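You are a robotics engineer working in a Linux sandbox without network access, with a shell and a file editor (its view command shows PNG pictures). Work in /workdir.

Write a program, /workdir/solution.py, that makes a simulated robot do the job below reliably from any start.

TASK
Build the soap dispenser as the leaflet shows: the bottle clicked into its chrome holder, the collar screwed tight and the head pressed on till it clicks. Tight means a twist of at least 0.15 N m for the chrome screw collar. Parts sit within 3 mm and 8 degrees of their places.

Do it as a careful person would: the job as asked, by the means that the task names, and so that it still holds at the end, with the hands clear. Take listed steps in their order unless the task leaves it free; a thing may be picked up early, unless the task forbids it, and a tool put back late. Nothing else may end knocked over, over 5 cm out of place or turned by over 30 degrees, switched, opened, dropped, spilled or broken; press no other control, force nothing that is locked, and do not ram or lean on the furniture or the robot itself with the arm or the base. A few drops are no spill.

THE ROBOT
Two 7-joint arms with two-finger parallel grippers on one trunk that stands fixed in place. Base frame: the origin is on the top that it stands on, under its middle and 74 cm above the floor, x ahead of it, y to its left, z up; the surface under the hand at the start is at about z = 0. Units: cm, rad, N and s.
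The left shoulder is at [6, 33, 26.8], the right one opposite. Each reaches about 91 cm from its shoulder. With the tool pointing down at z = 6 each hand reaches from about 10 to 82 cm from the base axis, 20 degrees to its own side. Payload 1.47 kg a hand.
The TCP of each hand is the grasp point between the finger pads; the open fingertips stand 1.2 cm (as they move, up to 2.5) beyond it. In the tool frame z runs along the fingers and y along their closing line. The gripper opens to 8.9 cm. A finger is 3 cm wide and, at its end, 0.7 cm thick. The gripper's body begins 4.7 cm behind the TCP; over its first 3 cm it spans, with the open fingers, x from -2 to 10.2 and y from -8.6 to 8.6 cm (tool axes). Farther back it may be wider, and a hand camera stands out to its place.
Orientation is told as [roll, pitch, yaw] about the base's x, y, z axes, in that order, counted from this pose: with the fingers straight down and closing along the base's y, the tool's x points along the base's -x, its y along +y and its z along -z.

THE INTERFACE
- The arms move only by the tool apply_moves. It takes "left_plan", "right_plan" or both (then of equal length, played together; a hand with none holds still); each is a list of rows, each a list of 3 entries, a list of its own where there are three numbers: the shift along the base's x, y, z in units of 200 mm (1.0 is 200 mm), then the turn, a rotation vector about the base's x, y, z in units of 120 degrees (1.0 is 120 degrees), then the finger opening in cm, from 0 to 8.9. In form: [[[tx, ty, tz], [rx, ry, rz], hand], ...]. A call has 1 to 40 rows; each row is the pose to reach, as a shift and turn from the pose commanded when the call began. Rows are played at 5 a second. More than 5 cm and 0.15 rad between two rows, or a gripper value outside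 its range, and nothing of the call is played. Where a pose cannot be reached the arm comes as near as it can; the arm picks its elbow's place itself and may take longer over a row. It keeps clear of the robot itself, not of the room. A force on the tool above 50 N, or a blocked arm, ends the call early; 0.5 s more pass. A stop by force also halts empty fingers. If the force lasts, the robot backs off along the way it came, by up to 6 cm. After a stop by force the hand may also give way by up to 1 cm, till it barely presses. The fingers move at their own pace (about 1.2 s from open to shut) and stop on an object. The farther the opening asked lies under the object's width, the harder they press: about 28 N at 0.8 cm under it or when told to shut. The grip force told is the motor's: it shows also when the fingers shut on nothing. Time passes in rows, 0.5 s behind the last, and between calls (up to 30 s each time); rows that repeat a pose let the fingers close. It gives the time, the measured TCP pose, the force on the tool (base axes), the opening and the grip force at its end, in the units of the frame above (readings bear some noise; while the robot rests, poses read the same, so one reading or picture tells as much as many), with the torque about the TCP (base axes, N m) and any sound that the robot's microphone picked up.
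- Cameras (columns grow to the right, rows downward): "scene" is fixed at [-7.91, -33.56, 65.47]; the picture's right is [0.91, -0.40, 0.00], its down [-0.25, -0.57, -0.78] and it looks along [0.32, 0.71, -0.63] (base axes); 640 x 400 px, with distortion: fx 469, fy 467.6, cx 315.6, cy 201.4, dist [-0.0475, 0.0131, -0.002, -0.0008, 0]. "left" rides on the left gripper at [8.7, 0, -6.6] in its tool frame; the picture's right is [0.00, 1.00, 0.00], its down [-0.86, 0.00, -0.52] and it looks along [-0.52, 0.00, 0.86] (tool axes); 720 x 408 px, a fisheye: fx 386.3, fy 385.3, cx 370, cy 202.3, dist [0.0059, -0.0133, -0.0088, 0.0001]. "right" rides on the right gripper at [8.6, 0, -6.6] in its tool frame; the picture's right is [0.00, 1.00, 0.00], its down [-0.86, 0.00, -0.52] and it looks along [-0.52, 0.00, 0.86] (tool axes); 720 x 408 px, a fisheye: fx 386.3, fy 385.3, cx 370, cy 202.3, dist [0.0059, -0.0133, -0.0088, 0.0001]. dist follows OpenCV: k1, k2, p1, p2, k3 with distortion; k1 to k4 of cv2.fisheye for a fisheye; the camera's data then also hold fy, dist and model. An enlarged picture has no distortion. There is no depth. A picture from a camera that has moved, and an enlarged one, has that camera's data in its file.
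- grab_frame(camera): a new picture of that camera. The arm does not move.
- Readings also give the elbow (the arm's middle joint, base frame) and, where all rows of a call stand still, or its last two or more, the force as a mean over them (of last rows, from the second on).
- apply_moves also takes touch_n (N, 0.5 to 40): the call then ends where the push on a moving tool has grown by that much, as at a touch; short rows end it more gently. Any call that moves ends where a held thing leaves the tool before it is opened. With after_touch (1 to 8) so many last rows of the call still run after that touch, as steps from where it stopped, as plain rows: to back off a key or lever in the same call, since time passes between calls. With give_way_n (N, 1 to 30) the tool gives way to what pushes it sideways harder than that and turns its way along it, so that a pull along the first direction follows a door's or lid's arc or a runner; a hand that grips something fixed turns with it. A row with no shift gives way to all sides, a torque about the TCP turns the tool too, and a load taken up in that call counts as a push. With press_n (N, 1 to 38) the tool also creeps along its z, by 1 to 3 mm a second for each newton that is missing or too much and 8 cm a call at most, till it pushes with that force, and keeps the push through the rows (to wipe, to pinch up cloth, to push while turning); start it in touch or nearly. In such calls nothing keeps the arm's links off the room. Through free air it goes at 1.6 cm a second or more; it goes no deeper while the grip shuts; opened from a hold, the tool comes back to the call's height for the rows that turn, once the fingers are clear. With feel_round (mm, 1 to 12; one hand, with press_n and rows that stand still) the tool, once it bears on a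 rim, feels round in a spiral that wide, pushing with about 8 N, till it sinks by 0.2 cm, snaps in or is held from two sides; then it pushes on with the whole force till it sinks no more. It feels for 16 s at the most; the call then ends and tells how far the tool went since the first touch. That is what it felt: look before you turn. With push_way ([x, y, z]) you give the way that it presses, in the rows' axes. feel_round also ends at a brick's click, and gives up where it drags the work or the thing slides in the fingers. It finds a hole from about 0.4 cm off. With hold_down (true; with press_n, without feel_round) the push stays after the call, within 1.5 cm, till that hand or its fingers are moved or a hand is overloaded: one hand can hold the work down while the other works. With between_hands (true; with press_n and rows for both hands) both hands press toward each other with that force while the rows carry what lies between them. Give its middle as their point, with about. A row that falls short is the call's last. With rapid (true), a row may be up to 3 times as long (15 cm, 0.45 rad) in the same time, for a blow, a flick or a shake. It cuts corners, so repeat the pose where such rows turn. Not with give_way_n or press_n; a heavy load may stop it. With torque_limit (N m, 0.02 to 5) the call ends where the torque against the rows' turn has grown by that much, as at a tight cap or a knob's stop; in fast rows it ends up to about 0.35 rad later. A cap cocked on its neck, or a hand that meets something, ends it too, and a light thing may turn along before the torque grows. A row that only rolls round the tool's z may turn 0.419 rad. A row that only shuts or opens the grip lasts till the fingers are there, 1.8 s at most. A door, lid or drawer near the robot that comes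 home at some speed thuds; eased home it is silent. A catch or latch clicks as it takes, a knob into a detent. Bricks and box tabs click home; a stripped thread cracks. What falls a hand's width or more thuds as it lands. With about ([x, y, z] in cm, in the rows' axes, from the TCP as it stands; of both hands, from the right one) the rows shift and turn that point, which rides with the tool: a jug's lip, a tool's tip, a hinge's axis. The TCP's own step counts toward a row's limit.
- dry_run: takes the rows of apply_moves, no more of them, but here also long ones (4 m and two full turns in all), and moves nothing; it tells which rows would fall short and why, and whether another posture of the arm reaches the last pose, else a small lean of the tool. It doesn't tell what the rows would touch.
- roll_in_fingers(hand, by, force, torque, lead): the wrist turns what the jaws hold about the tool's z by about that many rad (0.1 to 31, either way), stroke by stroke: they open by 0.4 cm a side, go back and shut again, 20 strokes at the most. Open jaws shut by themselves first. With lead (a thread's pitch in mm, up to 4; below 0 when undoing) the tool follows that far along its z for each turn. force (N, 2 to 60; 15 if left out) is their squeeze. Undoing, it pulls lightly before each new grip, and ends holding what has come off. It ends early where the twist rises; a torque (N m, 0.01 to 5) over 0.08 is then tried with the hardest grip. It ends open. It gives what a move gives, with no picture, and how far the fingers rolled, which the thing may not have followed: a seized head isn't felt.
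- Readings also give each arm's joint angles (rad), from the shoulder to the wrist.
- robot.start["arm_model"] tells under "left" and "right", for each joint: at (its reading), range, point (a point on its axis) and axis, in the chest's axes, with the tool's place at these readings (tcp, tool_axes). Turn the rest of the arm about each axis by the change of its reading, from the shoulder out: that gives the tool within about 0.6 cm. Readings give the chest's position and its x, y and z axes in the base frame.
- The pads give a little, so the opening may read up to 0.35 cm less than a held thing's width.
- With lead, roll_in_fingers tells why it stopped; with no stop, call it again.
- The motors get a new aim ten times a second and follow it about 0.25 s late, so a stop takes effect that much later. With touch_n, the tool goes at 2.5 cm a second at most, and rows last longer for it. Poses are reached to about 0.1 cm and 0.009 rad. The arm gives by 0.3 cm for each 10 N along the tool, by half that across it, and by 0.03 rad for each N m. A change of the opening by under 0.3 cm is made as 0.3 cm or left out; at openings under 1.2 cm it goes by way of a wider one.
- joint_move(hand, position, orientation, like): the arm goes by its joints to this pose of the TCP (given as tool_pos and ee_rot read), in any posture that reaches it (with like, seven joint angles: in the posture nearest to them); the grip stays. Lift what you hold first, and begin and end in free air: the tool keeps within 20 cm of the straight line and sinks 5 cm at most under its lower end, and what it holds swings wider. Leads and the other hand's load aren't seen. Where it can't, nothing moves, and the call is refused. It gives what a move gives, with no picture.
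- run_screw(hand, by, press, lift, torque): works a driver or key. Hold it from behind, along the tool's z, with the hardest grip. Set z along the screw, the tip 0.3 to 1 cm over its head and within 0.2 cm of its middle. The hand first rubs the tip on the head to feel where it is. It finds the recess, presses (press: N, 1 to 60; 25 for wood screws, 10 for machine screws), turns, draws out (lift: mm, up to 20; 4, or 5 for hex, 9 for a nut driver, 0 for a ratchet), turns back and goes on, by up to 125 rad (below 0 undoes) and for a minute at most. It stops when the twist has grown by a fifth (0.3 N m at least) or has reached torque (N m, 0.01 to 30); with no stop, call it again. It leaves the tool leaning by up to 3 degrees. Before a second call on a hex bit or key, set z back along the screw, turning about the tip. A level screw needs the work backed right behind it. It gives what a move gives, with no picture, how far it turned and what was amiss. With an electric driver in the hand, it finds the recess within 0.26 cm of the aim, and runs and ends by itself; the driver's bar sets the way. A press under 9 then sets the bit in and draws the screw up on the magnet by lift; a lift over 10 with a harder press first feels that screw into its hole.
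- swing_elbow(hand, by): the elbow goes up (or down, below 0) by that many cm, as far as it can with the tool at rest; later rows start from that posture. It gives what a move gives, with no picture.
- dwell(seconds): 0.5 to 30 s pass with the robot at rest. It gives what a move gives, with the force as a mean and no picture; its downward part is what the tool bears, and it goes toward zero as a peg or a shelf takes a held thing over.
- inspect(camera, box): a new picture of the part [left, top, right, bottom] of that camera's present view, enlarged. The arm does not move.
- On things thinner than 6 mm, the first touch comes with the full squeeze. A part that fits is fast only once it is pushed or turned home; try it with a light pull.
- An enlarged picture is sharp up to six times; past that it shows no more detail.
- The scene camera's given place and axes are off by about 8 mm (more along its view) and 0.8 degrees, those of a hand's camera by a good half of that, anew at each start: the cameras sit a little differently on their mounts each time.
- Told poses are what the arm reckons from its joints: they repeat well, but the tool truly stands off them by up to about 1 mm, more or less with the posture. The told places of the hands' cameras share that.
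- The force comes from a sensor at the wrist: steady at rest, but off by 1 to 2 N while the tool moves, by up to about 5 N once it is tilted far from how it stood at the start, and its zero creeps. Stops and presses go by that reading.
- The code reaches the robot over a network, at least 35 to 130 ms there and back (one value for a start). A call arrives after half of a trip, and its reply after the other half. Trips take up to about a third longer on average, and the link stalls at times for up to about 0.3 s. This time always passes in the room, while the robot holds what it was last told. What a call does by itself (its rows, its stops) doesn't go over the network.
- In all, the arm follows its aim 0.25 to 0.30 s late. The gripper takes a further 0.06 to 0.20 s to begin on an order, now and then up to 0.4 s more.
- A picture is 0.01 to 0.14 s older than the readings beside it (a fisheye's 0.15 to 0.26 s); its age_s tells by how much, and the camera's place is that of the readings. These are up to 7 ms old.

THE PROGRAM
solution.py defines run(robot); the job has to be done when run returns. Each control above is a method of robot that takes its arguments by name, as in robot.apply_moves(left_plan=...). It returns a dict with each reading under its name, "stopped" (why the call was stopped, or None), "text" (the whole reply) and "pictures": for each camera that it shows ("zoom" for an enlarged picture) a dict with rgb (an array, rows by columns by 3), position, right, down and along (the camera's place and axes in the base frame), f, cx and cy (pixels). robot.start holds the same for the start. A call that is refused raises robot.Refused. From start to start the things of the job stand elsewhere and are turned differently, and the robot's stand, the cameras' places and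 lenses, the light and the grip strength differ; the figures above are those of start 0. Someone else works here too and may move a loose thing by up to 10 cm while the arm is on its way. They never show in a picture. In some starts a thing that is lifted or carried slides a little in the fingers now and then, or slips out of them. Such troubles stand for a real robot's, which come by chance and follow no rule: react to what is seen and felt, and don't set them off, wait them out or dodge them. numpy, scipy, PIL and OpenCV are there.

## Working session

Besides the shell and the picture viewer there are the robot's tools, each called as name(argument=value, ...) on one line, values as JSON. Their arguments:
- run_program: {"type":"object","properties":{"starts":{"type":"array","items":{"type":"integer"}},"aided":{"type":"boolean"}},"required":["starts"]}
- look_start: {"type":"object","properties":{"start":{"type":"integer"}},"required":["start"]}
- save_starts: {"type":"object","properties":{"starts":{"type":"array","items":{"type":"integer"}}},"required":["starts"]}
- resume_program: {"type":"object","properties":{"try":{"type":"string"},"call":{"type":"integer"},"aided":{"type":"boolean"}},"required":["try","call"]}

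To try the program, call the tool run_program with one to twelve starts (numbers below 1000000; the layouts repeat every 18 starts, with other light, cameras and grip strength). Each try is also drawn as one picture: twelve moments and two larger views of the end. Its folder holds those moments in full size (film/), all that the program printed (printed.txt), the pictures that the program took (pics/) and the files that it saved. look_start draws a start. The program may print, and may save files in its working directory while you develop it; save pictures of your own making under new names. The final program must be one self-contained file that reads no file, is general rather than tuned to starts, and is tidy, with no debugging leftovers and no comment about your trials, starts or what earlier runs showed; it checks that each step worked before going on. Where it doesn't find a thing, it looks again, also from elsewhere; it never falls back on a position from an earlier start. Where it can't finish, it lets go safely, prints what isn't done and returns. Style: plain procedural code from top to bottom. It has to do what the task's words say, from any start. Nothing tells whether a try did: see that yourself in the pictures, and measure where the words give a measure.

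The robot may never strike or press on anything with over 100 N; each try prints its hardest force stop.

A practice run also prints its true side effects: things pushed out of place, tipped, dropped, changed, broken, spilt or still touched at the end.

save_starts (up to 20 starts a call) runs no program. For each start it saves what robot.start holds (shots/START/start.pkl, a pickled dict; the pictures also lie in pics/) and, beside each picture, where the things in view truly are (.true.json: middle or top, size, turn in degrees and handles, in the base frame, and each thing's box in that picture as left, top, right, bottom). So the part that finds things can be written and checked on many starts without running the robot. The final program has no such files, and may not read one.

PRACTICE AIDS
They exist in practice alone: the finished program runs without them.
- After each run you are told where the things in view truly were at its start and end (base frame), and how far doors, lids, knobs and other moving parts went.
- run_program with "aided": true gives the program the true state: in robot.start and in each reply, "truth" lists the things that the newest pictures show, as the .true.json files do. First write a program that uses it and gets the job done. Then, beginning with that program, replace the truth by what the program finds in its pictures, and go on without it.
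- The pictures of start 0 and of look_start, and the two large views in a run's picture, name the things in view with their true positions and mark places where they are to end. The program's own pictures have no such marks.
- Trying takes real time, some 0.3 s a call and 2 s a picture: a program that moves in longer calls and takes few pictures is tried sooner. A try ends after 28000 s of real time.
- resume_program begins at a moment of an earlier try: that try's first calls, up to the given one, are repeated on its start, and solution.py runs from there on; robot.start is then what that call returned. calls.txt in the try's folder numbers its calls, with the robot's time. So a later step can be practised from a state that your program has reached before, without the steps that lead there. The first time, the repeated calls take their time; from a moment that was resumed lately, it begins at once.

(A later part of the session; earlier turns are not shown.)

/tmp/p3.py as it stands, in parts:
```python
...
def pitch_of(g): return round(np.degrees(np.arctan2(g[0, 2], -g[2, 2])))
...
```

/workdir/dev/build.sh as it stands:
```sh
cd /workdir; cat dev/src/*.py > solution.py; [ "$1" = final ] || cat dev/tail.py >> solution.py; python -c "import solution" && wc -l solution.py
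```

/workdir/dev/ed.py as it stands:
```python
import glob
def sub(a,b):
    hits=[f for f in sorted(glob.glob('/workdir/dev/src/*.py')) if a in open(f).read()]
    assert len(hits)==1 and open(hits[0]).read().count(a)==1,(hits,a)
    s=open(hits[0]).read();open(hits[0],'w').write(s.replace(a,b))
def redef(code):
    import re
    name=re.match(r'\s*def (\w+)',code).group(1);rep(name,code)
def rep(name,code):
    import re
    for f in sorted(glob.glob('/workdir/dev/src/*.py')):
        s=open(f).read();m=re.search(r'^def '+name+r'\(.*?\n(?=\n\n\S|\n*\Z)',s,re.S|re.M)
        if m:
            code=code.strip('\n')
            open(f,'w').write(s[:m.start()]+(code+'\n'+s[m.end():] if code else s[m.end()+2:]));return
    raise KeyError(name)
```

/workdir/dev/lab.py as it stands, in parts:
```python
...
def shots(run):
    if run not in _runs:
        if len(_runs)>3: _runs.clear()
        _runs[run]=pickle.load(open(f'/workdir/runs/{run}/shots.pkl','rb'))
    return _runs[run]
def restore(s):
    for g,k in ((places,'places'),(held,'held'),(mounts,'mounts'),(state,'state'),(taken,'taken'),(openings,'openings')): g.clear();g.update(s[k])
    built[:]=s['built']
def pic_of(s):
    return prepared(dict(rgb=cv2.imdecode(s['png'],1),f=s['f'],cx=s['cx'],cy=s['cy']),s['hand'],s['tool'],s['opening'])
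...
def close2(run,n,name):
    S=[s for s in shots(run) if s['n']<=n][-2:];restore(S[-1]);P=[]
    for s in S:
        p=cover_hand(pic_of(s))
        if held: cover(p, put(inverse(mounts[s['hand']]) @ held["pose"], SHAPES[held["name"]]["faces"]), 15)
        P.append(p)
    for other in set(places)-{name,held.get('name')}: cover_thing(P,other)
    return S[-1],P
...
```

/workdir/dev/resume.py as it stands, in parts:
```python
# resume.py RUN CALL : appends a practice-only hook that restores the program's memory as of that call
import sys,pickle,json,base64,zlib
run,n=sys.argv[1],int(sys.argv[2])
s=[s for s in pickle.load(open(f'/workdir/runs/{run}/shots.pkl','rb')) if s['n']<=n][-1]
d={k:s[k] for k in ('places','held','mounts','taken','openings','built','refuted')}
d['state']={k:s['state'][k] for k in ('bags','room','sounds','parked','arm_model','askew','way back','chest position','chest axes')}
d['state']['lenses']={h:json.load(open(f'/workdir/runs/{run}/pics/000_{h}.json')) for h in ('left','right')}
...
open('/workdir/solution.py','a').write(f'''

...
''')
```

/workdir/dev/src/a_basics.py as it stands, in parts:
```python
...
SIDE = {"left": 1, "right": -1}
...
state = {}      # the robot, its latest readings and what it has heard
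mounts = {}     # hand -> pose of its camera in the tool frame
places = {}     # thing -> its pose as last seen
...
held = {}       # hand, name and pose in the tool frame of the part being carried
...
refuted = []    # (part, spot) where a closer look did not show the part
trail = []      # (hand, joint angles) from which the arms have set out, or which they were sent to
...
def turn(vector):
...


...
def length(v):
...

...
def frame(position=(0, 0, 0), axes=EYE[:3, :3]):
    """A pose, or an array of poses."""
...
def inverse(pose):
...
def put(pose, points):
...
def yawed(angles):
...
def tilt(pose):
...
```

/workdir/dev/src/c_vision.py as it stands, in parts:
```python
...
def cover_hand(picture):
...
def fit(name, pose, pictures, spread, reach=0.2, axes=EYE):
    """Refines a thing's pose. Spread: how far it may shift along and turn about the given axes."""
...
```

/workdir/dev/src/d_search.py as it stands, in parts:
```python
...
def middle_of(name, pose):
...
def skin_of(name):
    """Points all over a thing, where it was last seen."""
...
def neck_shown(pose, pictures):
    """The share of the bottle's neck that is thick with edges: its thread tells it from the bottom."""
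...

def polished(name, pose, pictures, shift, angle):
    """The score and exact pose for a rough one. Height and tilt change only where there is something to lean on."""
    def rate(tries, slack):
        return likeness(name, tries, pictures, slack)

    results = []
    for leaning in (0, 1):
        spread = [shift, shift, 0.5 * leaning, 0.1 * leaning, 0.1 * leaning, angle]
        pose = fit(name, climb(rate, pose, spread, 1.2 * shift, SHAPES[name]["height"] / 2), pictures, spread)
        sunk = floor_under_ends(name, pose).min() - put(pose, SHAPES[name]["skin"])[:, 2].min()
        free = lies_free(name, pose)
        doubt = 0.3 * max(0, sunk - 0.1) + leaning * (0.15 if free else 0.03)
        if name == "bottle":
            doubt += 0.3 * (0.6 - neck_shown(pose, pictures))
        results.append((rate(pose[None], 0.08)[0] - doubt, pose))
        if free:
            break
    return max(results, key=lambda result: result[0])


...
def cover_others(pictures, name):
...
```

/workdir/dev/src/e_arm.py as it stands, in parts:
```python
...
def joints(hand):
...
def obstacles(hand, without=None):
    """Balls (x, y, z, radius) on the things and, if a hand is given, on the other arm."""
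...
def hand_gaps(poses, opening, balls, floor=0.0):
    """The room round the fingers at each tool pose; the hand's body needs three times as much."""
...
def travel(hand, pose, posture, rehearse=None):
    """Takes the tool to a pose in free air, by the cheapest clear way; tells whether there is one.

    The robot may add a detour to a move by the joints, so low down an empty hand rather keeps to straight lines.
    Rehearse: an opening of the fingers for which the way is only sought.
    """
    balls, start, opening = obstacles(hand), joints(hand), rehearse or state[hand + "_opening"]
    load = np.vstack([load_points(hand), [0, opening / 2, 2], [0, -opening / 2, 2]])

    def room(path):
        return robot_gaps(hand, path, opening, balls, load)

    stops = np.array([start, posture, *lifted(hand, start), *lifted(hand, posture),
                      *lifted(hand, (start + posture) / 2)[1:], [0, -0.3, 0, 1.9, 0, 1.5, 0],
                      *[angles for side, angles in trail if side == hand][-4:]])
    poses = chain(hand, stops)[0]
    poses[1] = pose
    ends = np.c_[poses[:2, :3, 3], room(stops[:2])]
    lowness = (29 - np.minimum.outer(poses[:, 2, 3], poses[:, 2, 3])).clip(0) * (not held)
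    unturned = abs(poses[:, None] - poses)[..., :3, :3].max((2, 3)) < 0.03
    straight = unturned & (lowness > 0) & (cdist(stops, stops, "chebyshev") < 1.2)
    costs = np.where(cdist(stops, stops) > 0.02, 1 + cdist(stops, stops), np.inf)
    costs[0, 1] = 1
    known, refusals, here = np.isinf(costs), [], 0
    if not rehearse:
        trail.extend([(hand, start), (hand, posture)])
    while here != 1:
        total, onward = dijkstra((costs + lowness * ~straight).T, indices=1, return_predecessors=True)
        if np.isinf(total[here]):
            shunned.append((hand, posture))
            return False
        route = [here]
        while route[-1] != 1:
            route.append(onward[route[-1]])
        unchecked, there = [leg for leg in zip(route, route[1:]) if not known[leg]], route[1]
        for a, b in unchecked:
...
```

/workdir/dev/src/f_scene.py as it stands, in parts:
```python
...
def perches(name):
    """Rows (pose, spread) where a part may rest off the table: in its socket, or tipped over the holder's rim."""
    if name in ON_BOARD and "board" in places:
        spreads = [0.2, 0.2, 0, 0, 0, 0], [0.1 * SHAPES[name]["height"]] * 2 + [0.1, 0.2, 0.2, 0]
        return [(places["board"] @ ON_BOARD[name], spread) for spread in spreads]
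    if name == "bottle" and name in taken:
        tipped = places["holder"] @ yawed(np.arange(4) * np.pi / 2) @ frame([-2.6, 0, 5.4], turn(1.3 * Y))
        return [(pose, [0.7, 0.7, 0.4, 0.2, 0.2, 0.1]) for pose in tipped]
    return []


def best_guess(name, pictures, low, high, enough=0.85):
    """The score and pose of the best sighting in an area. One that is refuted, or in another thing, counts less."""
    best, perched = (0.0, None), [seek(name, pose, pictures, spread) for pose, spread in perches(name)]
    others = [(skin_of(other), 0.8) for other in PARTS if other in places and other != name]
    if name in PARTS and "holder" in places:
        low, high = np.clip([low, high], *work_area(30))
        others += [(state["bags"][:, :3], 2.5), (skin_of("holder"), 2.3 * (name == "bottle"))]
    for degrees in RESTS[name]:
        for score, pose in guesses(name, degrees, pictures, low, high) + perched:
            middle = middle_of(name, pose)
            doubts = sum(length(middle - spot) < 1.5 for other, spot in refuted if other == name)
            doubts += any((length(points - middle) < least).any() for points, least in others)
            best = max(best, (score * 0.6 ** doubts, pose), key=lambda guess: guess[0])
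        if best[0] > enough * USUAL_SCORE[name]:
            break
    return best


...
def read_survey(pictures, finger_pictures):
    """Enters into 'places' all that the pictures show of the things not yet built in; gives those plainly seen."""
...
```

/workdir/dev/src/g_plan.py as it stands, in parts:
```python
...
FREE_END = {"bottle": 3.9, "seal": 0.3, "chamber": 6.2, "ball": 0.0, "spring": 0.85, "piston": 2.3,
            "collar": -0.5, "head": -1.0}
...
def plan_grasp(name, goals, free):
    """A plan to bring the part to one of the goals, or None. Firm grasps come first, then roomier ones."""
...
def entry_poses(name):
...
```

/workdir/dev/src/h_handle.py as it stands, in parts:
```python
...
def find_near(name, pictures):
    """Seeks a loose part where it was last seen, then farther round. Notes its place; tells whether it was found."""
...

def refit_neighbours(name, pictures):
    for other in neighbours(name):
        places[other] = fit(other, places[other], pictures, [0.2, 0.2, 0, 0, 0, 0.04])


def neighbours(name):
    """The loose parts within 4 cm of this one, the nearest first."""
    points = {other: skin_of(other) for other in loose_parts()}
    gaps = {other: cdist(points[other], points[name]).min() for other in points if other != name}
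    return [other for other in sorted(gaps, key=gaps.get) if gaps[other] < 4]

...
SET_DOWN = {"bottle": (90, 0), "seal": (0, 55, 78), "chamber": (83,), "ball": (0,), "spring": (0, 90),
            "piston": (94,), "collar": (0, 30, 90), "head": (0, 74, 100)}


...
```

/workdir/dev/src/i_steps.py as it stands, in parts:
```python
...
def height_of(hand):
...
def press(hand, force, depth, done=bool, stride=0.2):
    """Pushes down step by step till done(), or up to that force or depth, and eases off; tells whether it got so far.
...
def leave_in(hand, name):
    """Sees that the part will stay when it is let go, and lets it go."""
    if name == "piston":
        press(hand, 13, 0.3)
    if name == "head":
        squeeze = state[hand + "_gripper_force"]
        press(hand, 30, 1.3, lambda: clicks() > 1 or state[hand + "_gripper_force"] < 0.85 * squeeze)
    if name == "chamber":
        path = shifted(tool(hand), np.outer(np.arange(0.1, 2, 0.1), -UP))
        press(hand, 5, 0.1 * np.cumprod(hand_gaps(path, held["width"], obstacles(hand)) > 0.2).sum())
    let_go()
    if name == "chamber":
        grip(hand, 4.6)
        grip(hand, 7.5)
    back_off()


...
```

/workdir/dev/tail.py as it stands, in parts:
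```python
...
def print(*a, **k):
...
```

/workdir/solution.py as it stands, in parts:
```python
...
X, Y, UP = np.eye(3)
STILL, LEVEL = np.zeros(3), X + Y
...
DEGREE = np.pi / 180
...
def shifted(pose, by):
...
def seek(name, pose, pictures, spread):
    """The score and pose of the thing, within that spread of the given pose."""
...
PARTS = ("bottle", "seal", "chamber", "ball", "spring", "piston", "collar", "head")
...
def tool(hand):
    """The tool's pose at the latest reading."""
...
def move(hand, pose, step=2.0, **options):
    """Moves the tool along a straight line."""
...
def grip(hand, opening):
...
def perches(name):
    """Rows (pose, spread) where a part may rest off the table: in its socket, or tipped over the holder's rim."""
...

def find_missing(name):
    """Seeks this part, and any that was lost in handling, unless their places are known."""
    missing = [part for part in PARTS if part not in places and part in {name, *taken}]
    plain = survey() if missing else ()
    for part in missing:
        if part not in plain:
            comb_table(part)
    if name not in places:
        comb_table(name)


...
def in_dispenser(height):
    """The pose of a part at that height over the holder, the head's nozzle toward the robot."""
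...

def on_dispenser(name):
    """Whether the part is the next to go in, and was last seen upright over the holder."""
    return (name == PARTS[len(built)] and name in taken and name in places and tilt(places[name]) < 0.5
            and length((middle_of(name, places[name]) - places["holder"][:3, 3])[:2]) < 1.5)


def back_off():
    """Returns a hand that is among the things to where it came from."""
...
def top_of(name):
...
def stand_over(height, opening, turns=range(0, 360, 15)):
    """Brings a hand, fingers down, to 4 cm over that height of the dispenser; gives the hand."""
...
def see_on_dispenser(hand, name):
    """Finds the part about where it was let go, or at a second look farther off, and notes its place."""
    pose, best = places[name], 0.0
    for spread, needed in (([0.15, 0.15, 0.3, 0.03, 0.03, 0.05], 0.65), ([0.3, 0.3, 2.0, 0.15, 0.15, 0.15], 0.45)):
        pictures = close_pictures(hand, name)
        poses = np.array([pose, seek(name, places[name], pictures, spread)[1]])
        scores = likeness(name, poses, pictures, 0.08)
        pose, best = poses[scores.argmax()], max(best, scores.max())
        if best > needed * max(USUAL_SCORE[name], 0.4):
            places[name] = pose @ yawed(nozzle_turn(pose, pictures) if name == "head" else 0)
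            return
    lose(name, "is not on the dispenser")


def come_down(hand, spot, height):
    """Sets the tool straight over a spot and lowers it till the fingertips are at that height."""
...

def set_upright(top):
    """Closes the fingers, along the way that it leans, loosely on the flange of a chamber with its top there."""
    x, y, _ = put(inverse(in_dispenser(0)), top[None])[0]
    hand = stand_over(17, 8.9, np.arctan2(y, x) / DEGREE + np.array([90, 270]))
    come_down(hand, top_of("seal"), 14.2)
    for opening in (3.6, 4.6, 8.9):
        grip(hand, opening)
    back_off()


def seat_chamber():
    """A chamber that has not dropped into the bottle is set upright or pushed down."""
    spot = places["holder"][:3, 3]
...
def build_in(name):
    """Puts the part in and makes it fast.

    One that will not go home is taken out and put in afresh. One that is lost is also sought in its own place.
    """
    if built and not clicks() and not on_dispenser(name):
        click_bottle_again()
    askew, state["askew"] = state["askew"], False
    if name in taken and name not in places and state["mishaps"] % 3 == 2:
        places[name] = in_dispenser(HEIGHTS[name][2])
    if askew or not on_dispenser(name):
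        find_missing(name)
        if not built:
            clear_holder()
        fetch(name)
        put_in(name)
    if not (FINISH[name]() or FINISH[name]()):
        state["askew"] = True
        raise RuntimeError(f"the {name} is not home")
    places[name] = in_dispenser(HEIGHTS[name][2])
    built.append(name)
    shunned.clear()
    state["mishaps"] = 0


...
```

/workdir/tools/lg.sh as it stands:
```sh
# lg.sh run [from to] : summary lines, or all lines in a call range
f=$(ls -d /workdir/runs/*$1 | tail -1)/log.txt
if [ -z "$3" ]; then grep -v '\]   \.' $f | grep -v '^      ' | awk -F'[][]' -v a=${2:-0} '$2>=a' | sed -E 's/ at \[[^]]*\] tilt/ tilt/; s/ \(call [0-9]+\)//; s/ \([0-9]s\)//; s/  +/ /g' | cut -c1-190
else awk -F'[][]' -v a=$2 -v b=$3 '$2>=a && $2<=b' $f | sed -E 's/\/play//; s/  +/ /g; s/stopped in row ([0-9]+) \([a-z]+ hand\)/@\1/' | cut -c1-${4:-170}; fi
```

```bash
cd /workdir && bash tools/lg.sh 054_start29 312 336 200 | grep -v 'dry\|^ '; echo; grep -h "see_on_dispenser.*chamber" runs/04[3-9]*/log.txt runs/05*/log.txt | sed -E 's/  +/ /g' | cut -c1-190 | head -20; grep -l "chamber is not on the disp" runs/0[45]*/log.txt; grep -h "lower chamber True" runs/04[3-9]*/log.txt runs/05*/log.txt | wc -l
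```

```text
[313] . glide/move l [21.85, -8.89, 25.29] F [0.5, -0.3, -0.3] Mz -0.05 o 2.06 16.7 
[313] aim score [0.44] spot [19.79 -8.95 0. ] seal at [19.79 -8.95 11.77] tilt 0.0 | TRUE [20.0, -9.0, 11.8] tilt 0 yaw -98.0 (call 313) err [-0.21 0.05 -0.03] (1s)
[314] measure_load scores [0.53] in tool [-3.26 0.03 2.68] chamber at [19.84 -9.41 21.61] tilt 2.5 | TRUE [19.8, -9.5, 21.5] tilt 3 yaw -94.0 (call 314) err [0.04 0.09 0.11] (0s)
[315] . lower/move l [21.71, -8.47, 22.98] F [0.5, -0.1, -0.4] Mz -0.03 o 2.06 16.9 {'touch_n': 4} 
[316] . lower/move l [21.62, -8.4, 21.93] F [0.9, -0.1, 0.0] Mz -0.04 o 2.06 16.6 {'touch_n': 4} 
[317] . lower/move l [21.71, -8.49, 15.46] F [0.6, -0.2, -0.1] Mz -0.03 o 2.06 16.2 {'touch_n': 2.5} 
[317] lower chamber True bottom [19.8 -8.98 6.21] (0s)
[318] . leave_in/press l [21.7, -8.49, 15.35] F [0.5, -0.1, -0.1] Mz -0.01 o 2.06 16.3 
[319] . leave_in/press l [21.71, -8.5, 15.24] F [0.6, -0.1, -0.2] Mz -0.03 o 2.06 17.0 
[320] . leave_in/press l [21.78, -8.49, 15.15] F [1.3, 0.4, 2.4] Mz -0.05 o 2.06 16.7 
[321] . leave_in/press l [21.79, -8.49, 15.13] F [2.7, 1.5, 5.7] Mz -0.05 o 2.06 17.0 
[322] . leave_in/press l [21.8, -8.48, 15.11] F [1.1, -0.1, 0.1] Mz -0.05 o 2.06 16.5 
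[323] . let_go/grip l [21.8, -8.48, 15.1] F [0.5, -0.1, -0.2] Mz -0.03 o 2.73 0.1 
[324] . let_go/grip l [21.8, -8.48, 15.1] F [0.7, -0.2, -0.1] Mz -0.05 o 3.25 0.1 
[325] . leave_in/grip l [21.79, -8.47, 15.12] F [0.8, 0.0, -0.1] Mz -0.03 o 4.65 0.1 
[326] . leave_in/grip l [21.79, -8.47, 15.13] F [0.9, -0.1, -0.2] Mz -0.03 o 7.53 0.0 
[327] . glide/move l [21.62, -8.49, 25.47] F [0.8, 0.0, -0.3] Mz -0.01 o 7.53 0.0 
[330] . glide/move l [21.59, -8.48, 30.0] F [0.9, -0.1, -0.5] Mz -0.05 o 7.53 0.1 
[331] . go_to_any/travel/swing l [23.34, -7.28, 30.05] F [0.7, -0.2, -0.4] Mz -0.04 o 7.53 0.1 
[333] . glide/move l [23.35, -7.38, 21.95] F [0.7, -0.1, -0.2] Mz -0.03 o 7.53 0.1 {'touch_n': 10} 
[334] . view_from/grip l [23.35, -7.37, 21.95] F [0.5, -0.3, 0.0] Mz -0.03 o 8.89 0.0 
[335] bore_shows () [0.09] (0s)

[547] see_on_dispenser score [0.07 0.39] chamber at [25.35 5.96 10.61] tilt 21.5 (1s)
[389] see_on_dispenser score [0.13 0.43] chamber at [20.32 -9.45 10.88] tilt 21.3 | TRUE [20.3, -9.4, 11.0] tilt 22 yaw 169.0 (call 389) err [ 0.02 -0.05 -0.12] (1s)
[445] see_on_dispenser score [0.13 0.54] chamber at [20.35 21.39 11.04] tilt 23.5 (1s)
runs/054_start23/log.txt
runs/054_start29/log.txt
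93
```

```bash
cd /workdir && cat > /tmp/e.py <<'EOF'
exec(open('/workdir/dev/ed.py').read())
sub('''        press(hand, 5, 0.1 * np.cumprod(hand_gaps(path, held["width"], obstacles(hand)) > 0.2).sum())
''','''        lowest = height_of(hand) - 0.1 * np.cumprod(hand_gaps(path, held["width"], obstacles(hand)) > 0.2).sum()
        for _ in range(4):    # each push that its cone stops centres it further
            if height_of(hand) > lowest:
                press(hand, 5, height_of(hand) - lowest)
''')
sub('"piston": (94,),\n         "spring": (0, 90), "ball"','"piston": (94, 0),\n         "spring": (0, 90), "ball"')
sub('''def polished(name''','''def is_knob(pose):
    """Whether what looks like the ball there is rather the top of a post or screw of a known thing."""
    points = np.vstack([skin_of(name) for name in places if name not in ("ball", "leaflet")])
    x, y, z = (points - middle_of("ball", pose)).T
    return ((np.hypot(x, y) < 0.4) & (z > -0.15) & (z < 3)).any()


def polished(name''')
sub('''            doubt += 0.3 * (0.6 - neck_shown(pose, pictures))
''','''            doubt += 0.3 * (0.6 - neck_shown(pose, pictures))
        if name == "ball" and name in taken:
            doubt += 0.4 * is_knob(pose)
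''')
sub('''    """Rows (pose, spread) where a part may rest off the table: in its socket, or tipped over the holder's rim."""''',
'''    """Rows (pose, spread) where a part may rest off the table: in its socket, or tipped over the rim of its place."""''')
sub('''        return [(pose, [0.7, 0.7, 0.4, 0.2, 0.2, 0.1]) for pose in tipped]
''','''        return [(pose, [0.7, 0.7, 0.4, 0.2, 0.2, 0.1]) for pose in tipped]
    if name == "chamber" and name in taken and built:
        tipped = places["holder"] @ yawed(np.arange(8) * np.pi / 4) @ frame([-2.5, 0, 7.8], turn(0.65 * Y))
        return [(pose, [0.3, 0.3, 0.4, 0.15, 0.15, 0]) for pose in tipped]
''')
sub('''            doubts += any((length(points - middle) < least).any() for points, least in others)''',
'''            doubts += middle[2] < 10 and any((length(points - middle) < least).any() for points, least in others)''')
redef('''
def refit_neighbours(name, pictures):
    """Trues up the things round a part. The margin that is kept round the leaflet yields to a part that lies in it."""
    for other in neighbours(name):
        places[other] = fit(other, places[other], pictures, [0.2, 0.2, 0, 0, 0, 0.04])
    x, y, z = put(inverse(places["leaflet"]), skin_of(name)).T
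    inside = (y - 0.73 * z)[abs(x) < 21].max(initial=-9) + 2.1
    if 0 < inside < 4:
        places["leaflet"] = places["leaflet"] @ frame(inside * Y)
''')
sub('''    unturned = abs(poses''','''    loft = 0.15 * (poses[:, 2, 3] - 25).clip(0) * bool(held)
    unturned = abs(poses''')
sub('''dijkstra((costs + lowness * ~straight).T''','''dijkstra((costs + loft + lowness * ~straight).T''')
sub('''    The robot may add a detour to a move by the joints, so low down an empty hand rather keeps to straight lines.
    Rehearse:''','''    The robot may add a detour to a move by the joints, so low down an empty hand rather keeps to straight lines.
    A load is carried no higher than need be. Rehearse:''')
EOF
python /tmp/e.py && bash dev/build.sh && awk 'length>120' dev/src/*.py; cat > /tmp/q4.py <<'EOF'
exec(open('/tmp/p3.py').read())
def parked():
    for h in SIDE: state[h+'_joint angles']=state['parked'][h]
    trail[:]=[(h,joints(h)) for h in SIDE]
def resurvey(run,n,name):
    S=[s for s in shots(run) if s['n']<=n and 'survey' in s['who']][-6:];restore(S[-1]);refuted.clear()
    P=[cover_hand(pic_of(s)) for s in S];t=time.time();plain=read_survey(P,[])
    print(run,S[-1]['n'],name,name in plain,middle_of(name,places[name]) if name in places else None,np.degrees(tilt(places[name])) if name in places else '',round(time.time()-t),flush=True)
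d=lambda p:(p['hand'][0],p['width'],pitch_of(p['grasp']),round(float(p['merit']),2),p['out'][-1]) if p else None
if sys.argv[1]=='a':
    resurvey('054_start29',470,'chamber');parked()
    if 'chamber' in places: print(d(plan_grasp('chamber',entry_poses('chamber'),FREE_END['chamber'])))
    resurvey('054_start21',700,'piston');parked()
    if 'piston' in places: print(d(plan_grasp('piston',entry_poses('piston'),FREE_END['piston'])))
else:
    resurvey('054_start24',507,'ball')
    for s in shots('054_start24'):
        if 507<s['n']<=519:
            restore(s);P=[cover_hand(pic_of(s))];cover_others(P,'ball');c=(s['tool']@mounts[s['hand']]);spot=c[:3,3]+29*c[:3,2]
            sc,p=best_guess('ball',P,spot[:2]-18,spot[:2]+18);print(s['n'],spot.round(),round(sc,2),p is not None and middle_of('ball',p))
    board=places['board'],places['piston']
    s,P=close2('054_start24',651,'ball');L=places['leaflet'][:3,3];print(find_near('ball',P),middle_of('ball',places['ball']),places['leaflet'][:3,3]-L)
    parked();print(d(plan_grasp('ball',entry_poses('ball'),FREE_END['ball'])))
    places['board'],places['piston']=board;print(d(plan_grasp('ball',entry_poses('ball'),FREE_END['ball'])))
EOF
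export OMP_NUM_THREADS=1 OPENBLAS_NUM_THREADS=1; python /tmp/q4.py a > /tmp/o1 2>&1 & python /tmp/q4.py b > /tmp/o2 2>&1; wait; cat /tmp/o1 /tmp/o2
```

```text
2297 solution.py
054_start29 397 chamber True [ 19.998 -10.354  11.096] 37.8703299574715 29
None
054_start21 647 piston False [ 18.06  -13.053   3.4  ] 0.0 11
('r', 1.0, -10, 2.07, array([0., 0., 8.]))
054_start24 507 ball False [40.396  2.9    0.542] 1.2074182697257333e-06 21
511 [34. -8. -0.] 0.29 [40.384  3.093  0.542]
519 [  8. -12.  -0.] 0.17 [6.026 0.532 0.542]
True [40.041  3.011  0.542] [ 1.407  0.005 -0.   ]
('l', 1.1, 0, 1.54, array([0., 0., 8.]))
('l', 1.1, 0, 1.55, array([0., 0., 8.]))
```

```bash
cd /workdir && cat > /tmp/e.py <<'EOF'
exec(open('/workdir/dev/ed.py').read())
sub("    loft = 0.15 * (poses","    highness = 0.15 * (poses")
sub("(costs + loft + lowness","(costs + highness + lowness")
sub('''    A load is carried no higher than need be. Rehearse:''','''    A load is carried no higher than need be.
    Rehearse:''')
sub('''        poses = np.array([pose, seek(name, places[name], pictures, spread)[1]])
''','''        starts = [(places[name], spread)] + (perches(name) if name == "chamber" else [])
        poses = np.array([pose] + [seek(name, start, pictures, within)[1] for start, within in starts])
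''')
redef('''
def set_upright(top):
    """Brings a leaning chamber, its top now there, over the seal, and closes the fingers loosely on its flange."""
    x, y, _ = put(inverse(in_dispenser(0)), top[None])[0]
    hand, aside = stand_over(17, 8.9, np.arctan2(y, x) / DEGREE + np.array([90, 270])), (top - top_of("seal")) * LEVEL
    come_down(hand, top_of("seal") + 0.6 * aside, np.clip(top[2] - 2, 13, 14.2))
    move(hand, shifted(tool(hand), -0.6 * aside), 0.2, touch_n=4)
    state["way back"] = hand, shifted(tool(hand), 7 * UP)
    for opening in (3.6, 4.6, 8.9):
        grip(hand, opening)
    back_off()
''')
redef('''
def on_dispenser(name):
    """Whether the part is the next to go in, and was last seen about upright over the holder."""
    leeway = 1.7 if name == "chamber" else 1
    return (name == PARTS[len(built)] and name in taken and name in places and tilt(places[name]) < 0.5 * leeway
            and length((middle_of(name, places[name]) - places["holder"][:3, 3])[:2]) < 1.5 * leeway)
''')
sub('''    if askew or not on_dispenser(name):
        find_missing(name)
''','''    find_missing(name)
    if askew or not on_dispenser(name):
''')
EOF
python /tmp/e.py && bash dev/build.sh && awk 'length>120' dev/src/*.py; sed -n 325,328p runs/054_start29/calls.txt; python dev/resume.py 054_start29 335 && python - <<'EOF'
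s=open('/workdir/solution.py').read()
s+='''

_next = next_step
def next_step():
    _next()
    state["mishaps"] = 10
'''
open('/workdir/solution.py','w').write(s)
import solution
EOF
```

```text
2302 solution.py
325 440.7 s apply_moves
326 442.1 s apply_moves
327 444.9 s apply_moves
328 445.0 s dry_run
```

resume_program(try="054_start29", call=334, aided=true)

```text
start 29: the program ran to its end; ended at 522 s after 58 calls; force stops 0; side effects: none; picture: runs/055_start29/film.png
truly, at the start (base frame, cm): blue neck seal middle [21.4, 2.4, 0.5], turned -105.0 degrees; white pump chamber middle [30.4, -20.2, 0.9], turned -156.0 degrees; steel valve ball middle [20.2, -23.3, 2.5], turned -92.0 degrees; steel pump spring middle [5.1, -17.7, 1.3], turned -22.0 degrees; green pump piston middle [24.7, -26.3, 4.2], turned -92.0 degrees; frosted square bottle middle [10.7, -6.4, 2.9], turned -119.0 degrees; chrome screw collar middle [27.7, 10.5, 1.7], turned 28.0 degrees; chrome pump head middle [18.8, -15.7, 1.4], turned 85.0 degrees; leaflet middle [53.4, -3.3, 13.3], turned -93.0 degrees; pump parts board middle [22.4, -30.4, 4.4], turned -92.0 degrees; wash bag middle [38.4, -61.8, 6.3], turned 6.0 degrees
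truly, at the end (base frame, cm): blue neck seal middle [20.0, -9.0, 11.8], turned -98.0 degrees; white pump chamber middle [20.1, -8.9, 7.0], turned -59.0 degrees; steel valve ball middle [20.2, -23.3, 2.5], turned -92.0 degrees; steel pump spring middle [5.1, -17.7, 1.3], turned -22.0 degrees; green pump piston middle [24.7, -26.3, 4.2], turned -92.0 degrees; frosted square bottle middle [20.0, -9.0, 6.2], turned 92.0 degrees; chrome screw collar middle [27.7, 10.5, 1.7], turned 28.0 degrees; chrome pump head middle [18.8, -15.7, 1.4], turned 85.0 degrees; wash bag middle [38.5, 44.1, 6.3], turned -6.0 degrees; wash bag middle [38.4, -61.8, 6.3], turned 6.0 degrees
Not done: ball, spring, piston, collar, head
```

```bash
cd /workdir && cp -r dev/src dev/src_bak13 && bash dev/build.sh final && python /tmp/lint.py; awk 'length>120' solution.py | wc -l; wc -l solution.py; ls dev/src; cat dev/build.sh
```

```text
2215 solution.py
unused ['run']
['turn', 'turn_vector', 'length', 'unit', 'inverse', 'put', 'shifted', 'yawed', 'tilt', 'square', 'post', 'block', 'finger_shape', 'to_camera', 'pixels', 'cover_hand', 'middle_of', 'floor_under_ends', 'cover_others', 'joints', 'other_than', 'grip', 'with_radius', 'parking', 'entry_poses', 'size_of', 'loose_parts', 'park_both', 'nearest_to', 'load_picture', 'let_go', 'blocks_holder', 'height_of', 'tips_at', 'top_of', 'seat_ball', 'roll_to', 'begin', 'raise_hands', 'next_step']
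0
2215 solution.py
a_basics.py
b_shapes.py
c_vision.py
d_search.py
e_arm.py
f_scene.py
g_plan.py
h_handle.py
i_steps.py
cd /workdir; cat dev/src/*.py > solution.py; [ "$1" = final ] || cat dev/tail.py >> solution.py; python -c "import solution" && wc -l solution.py
```

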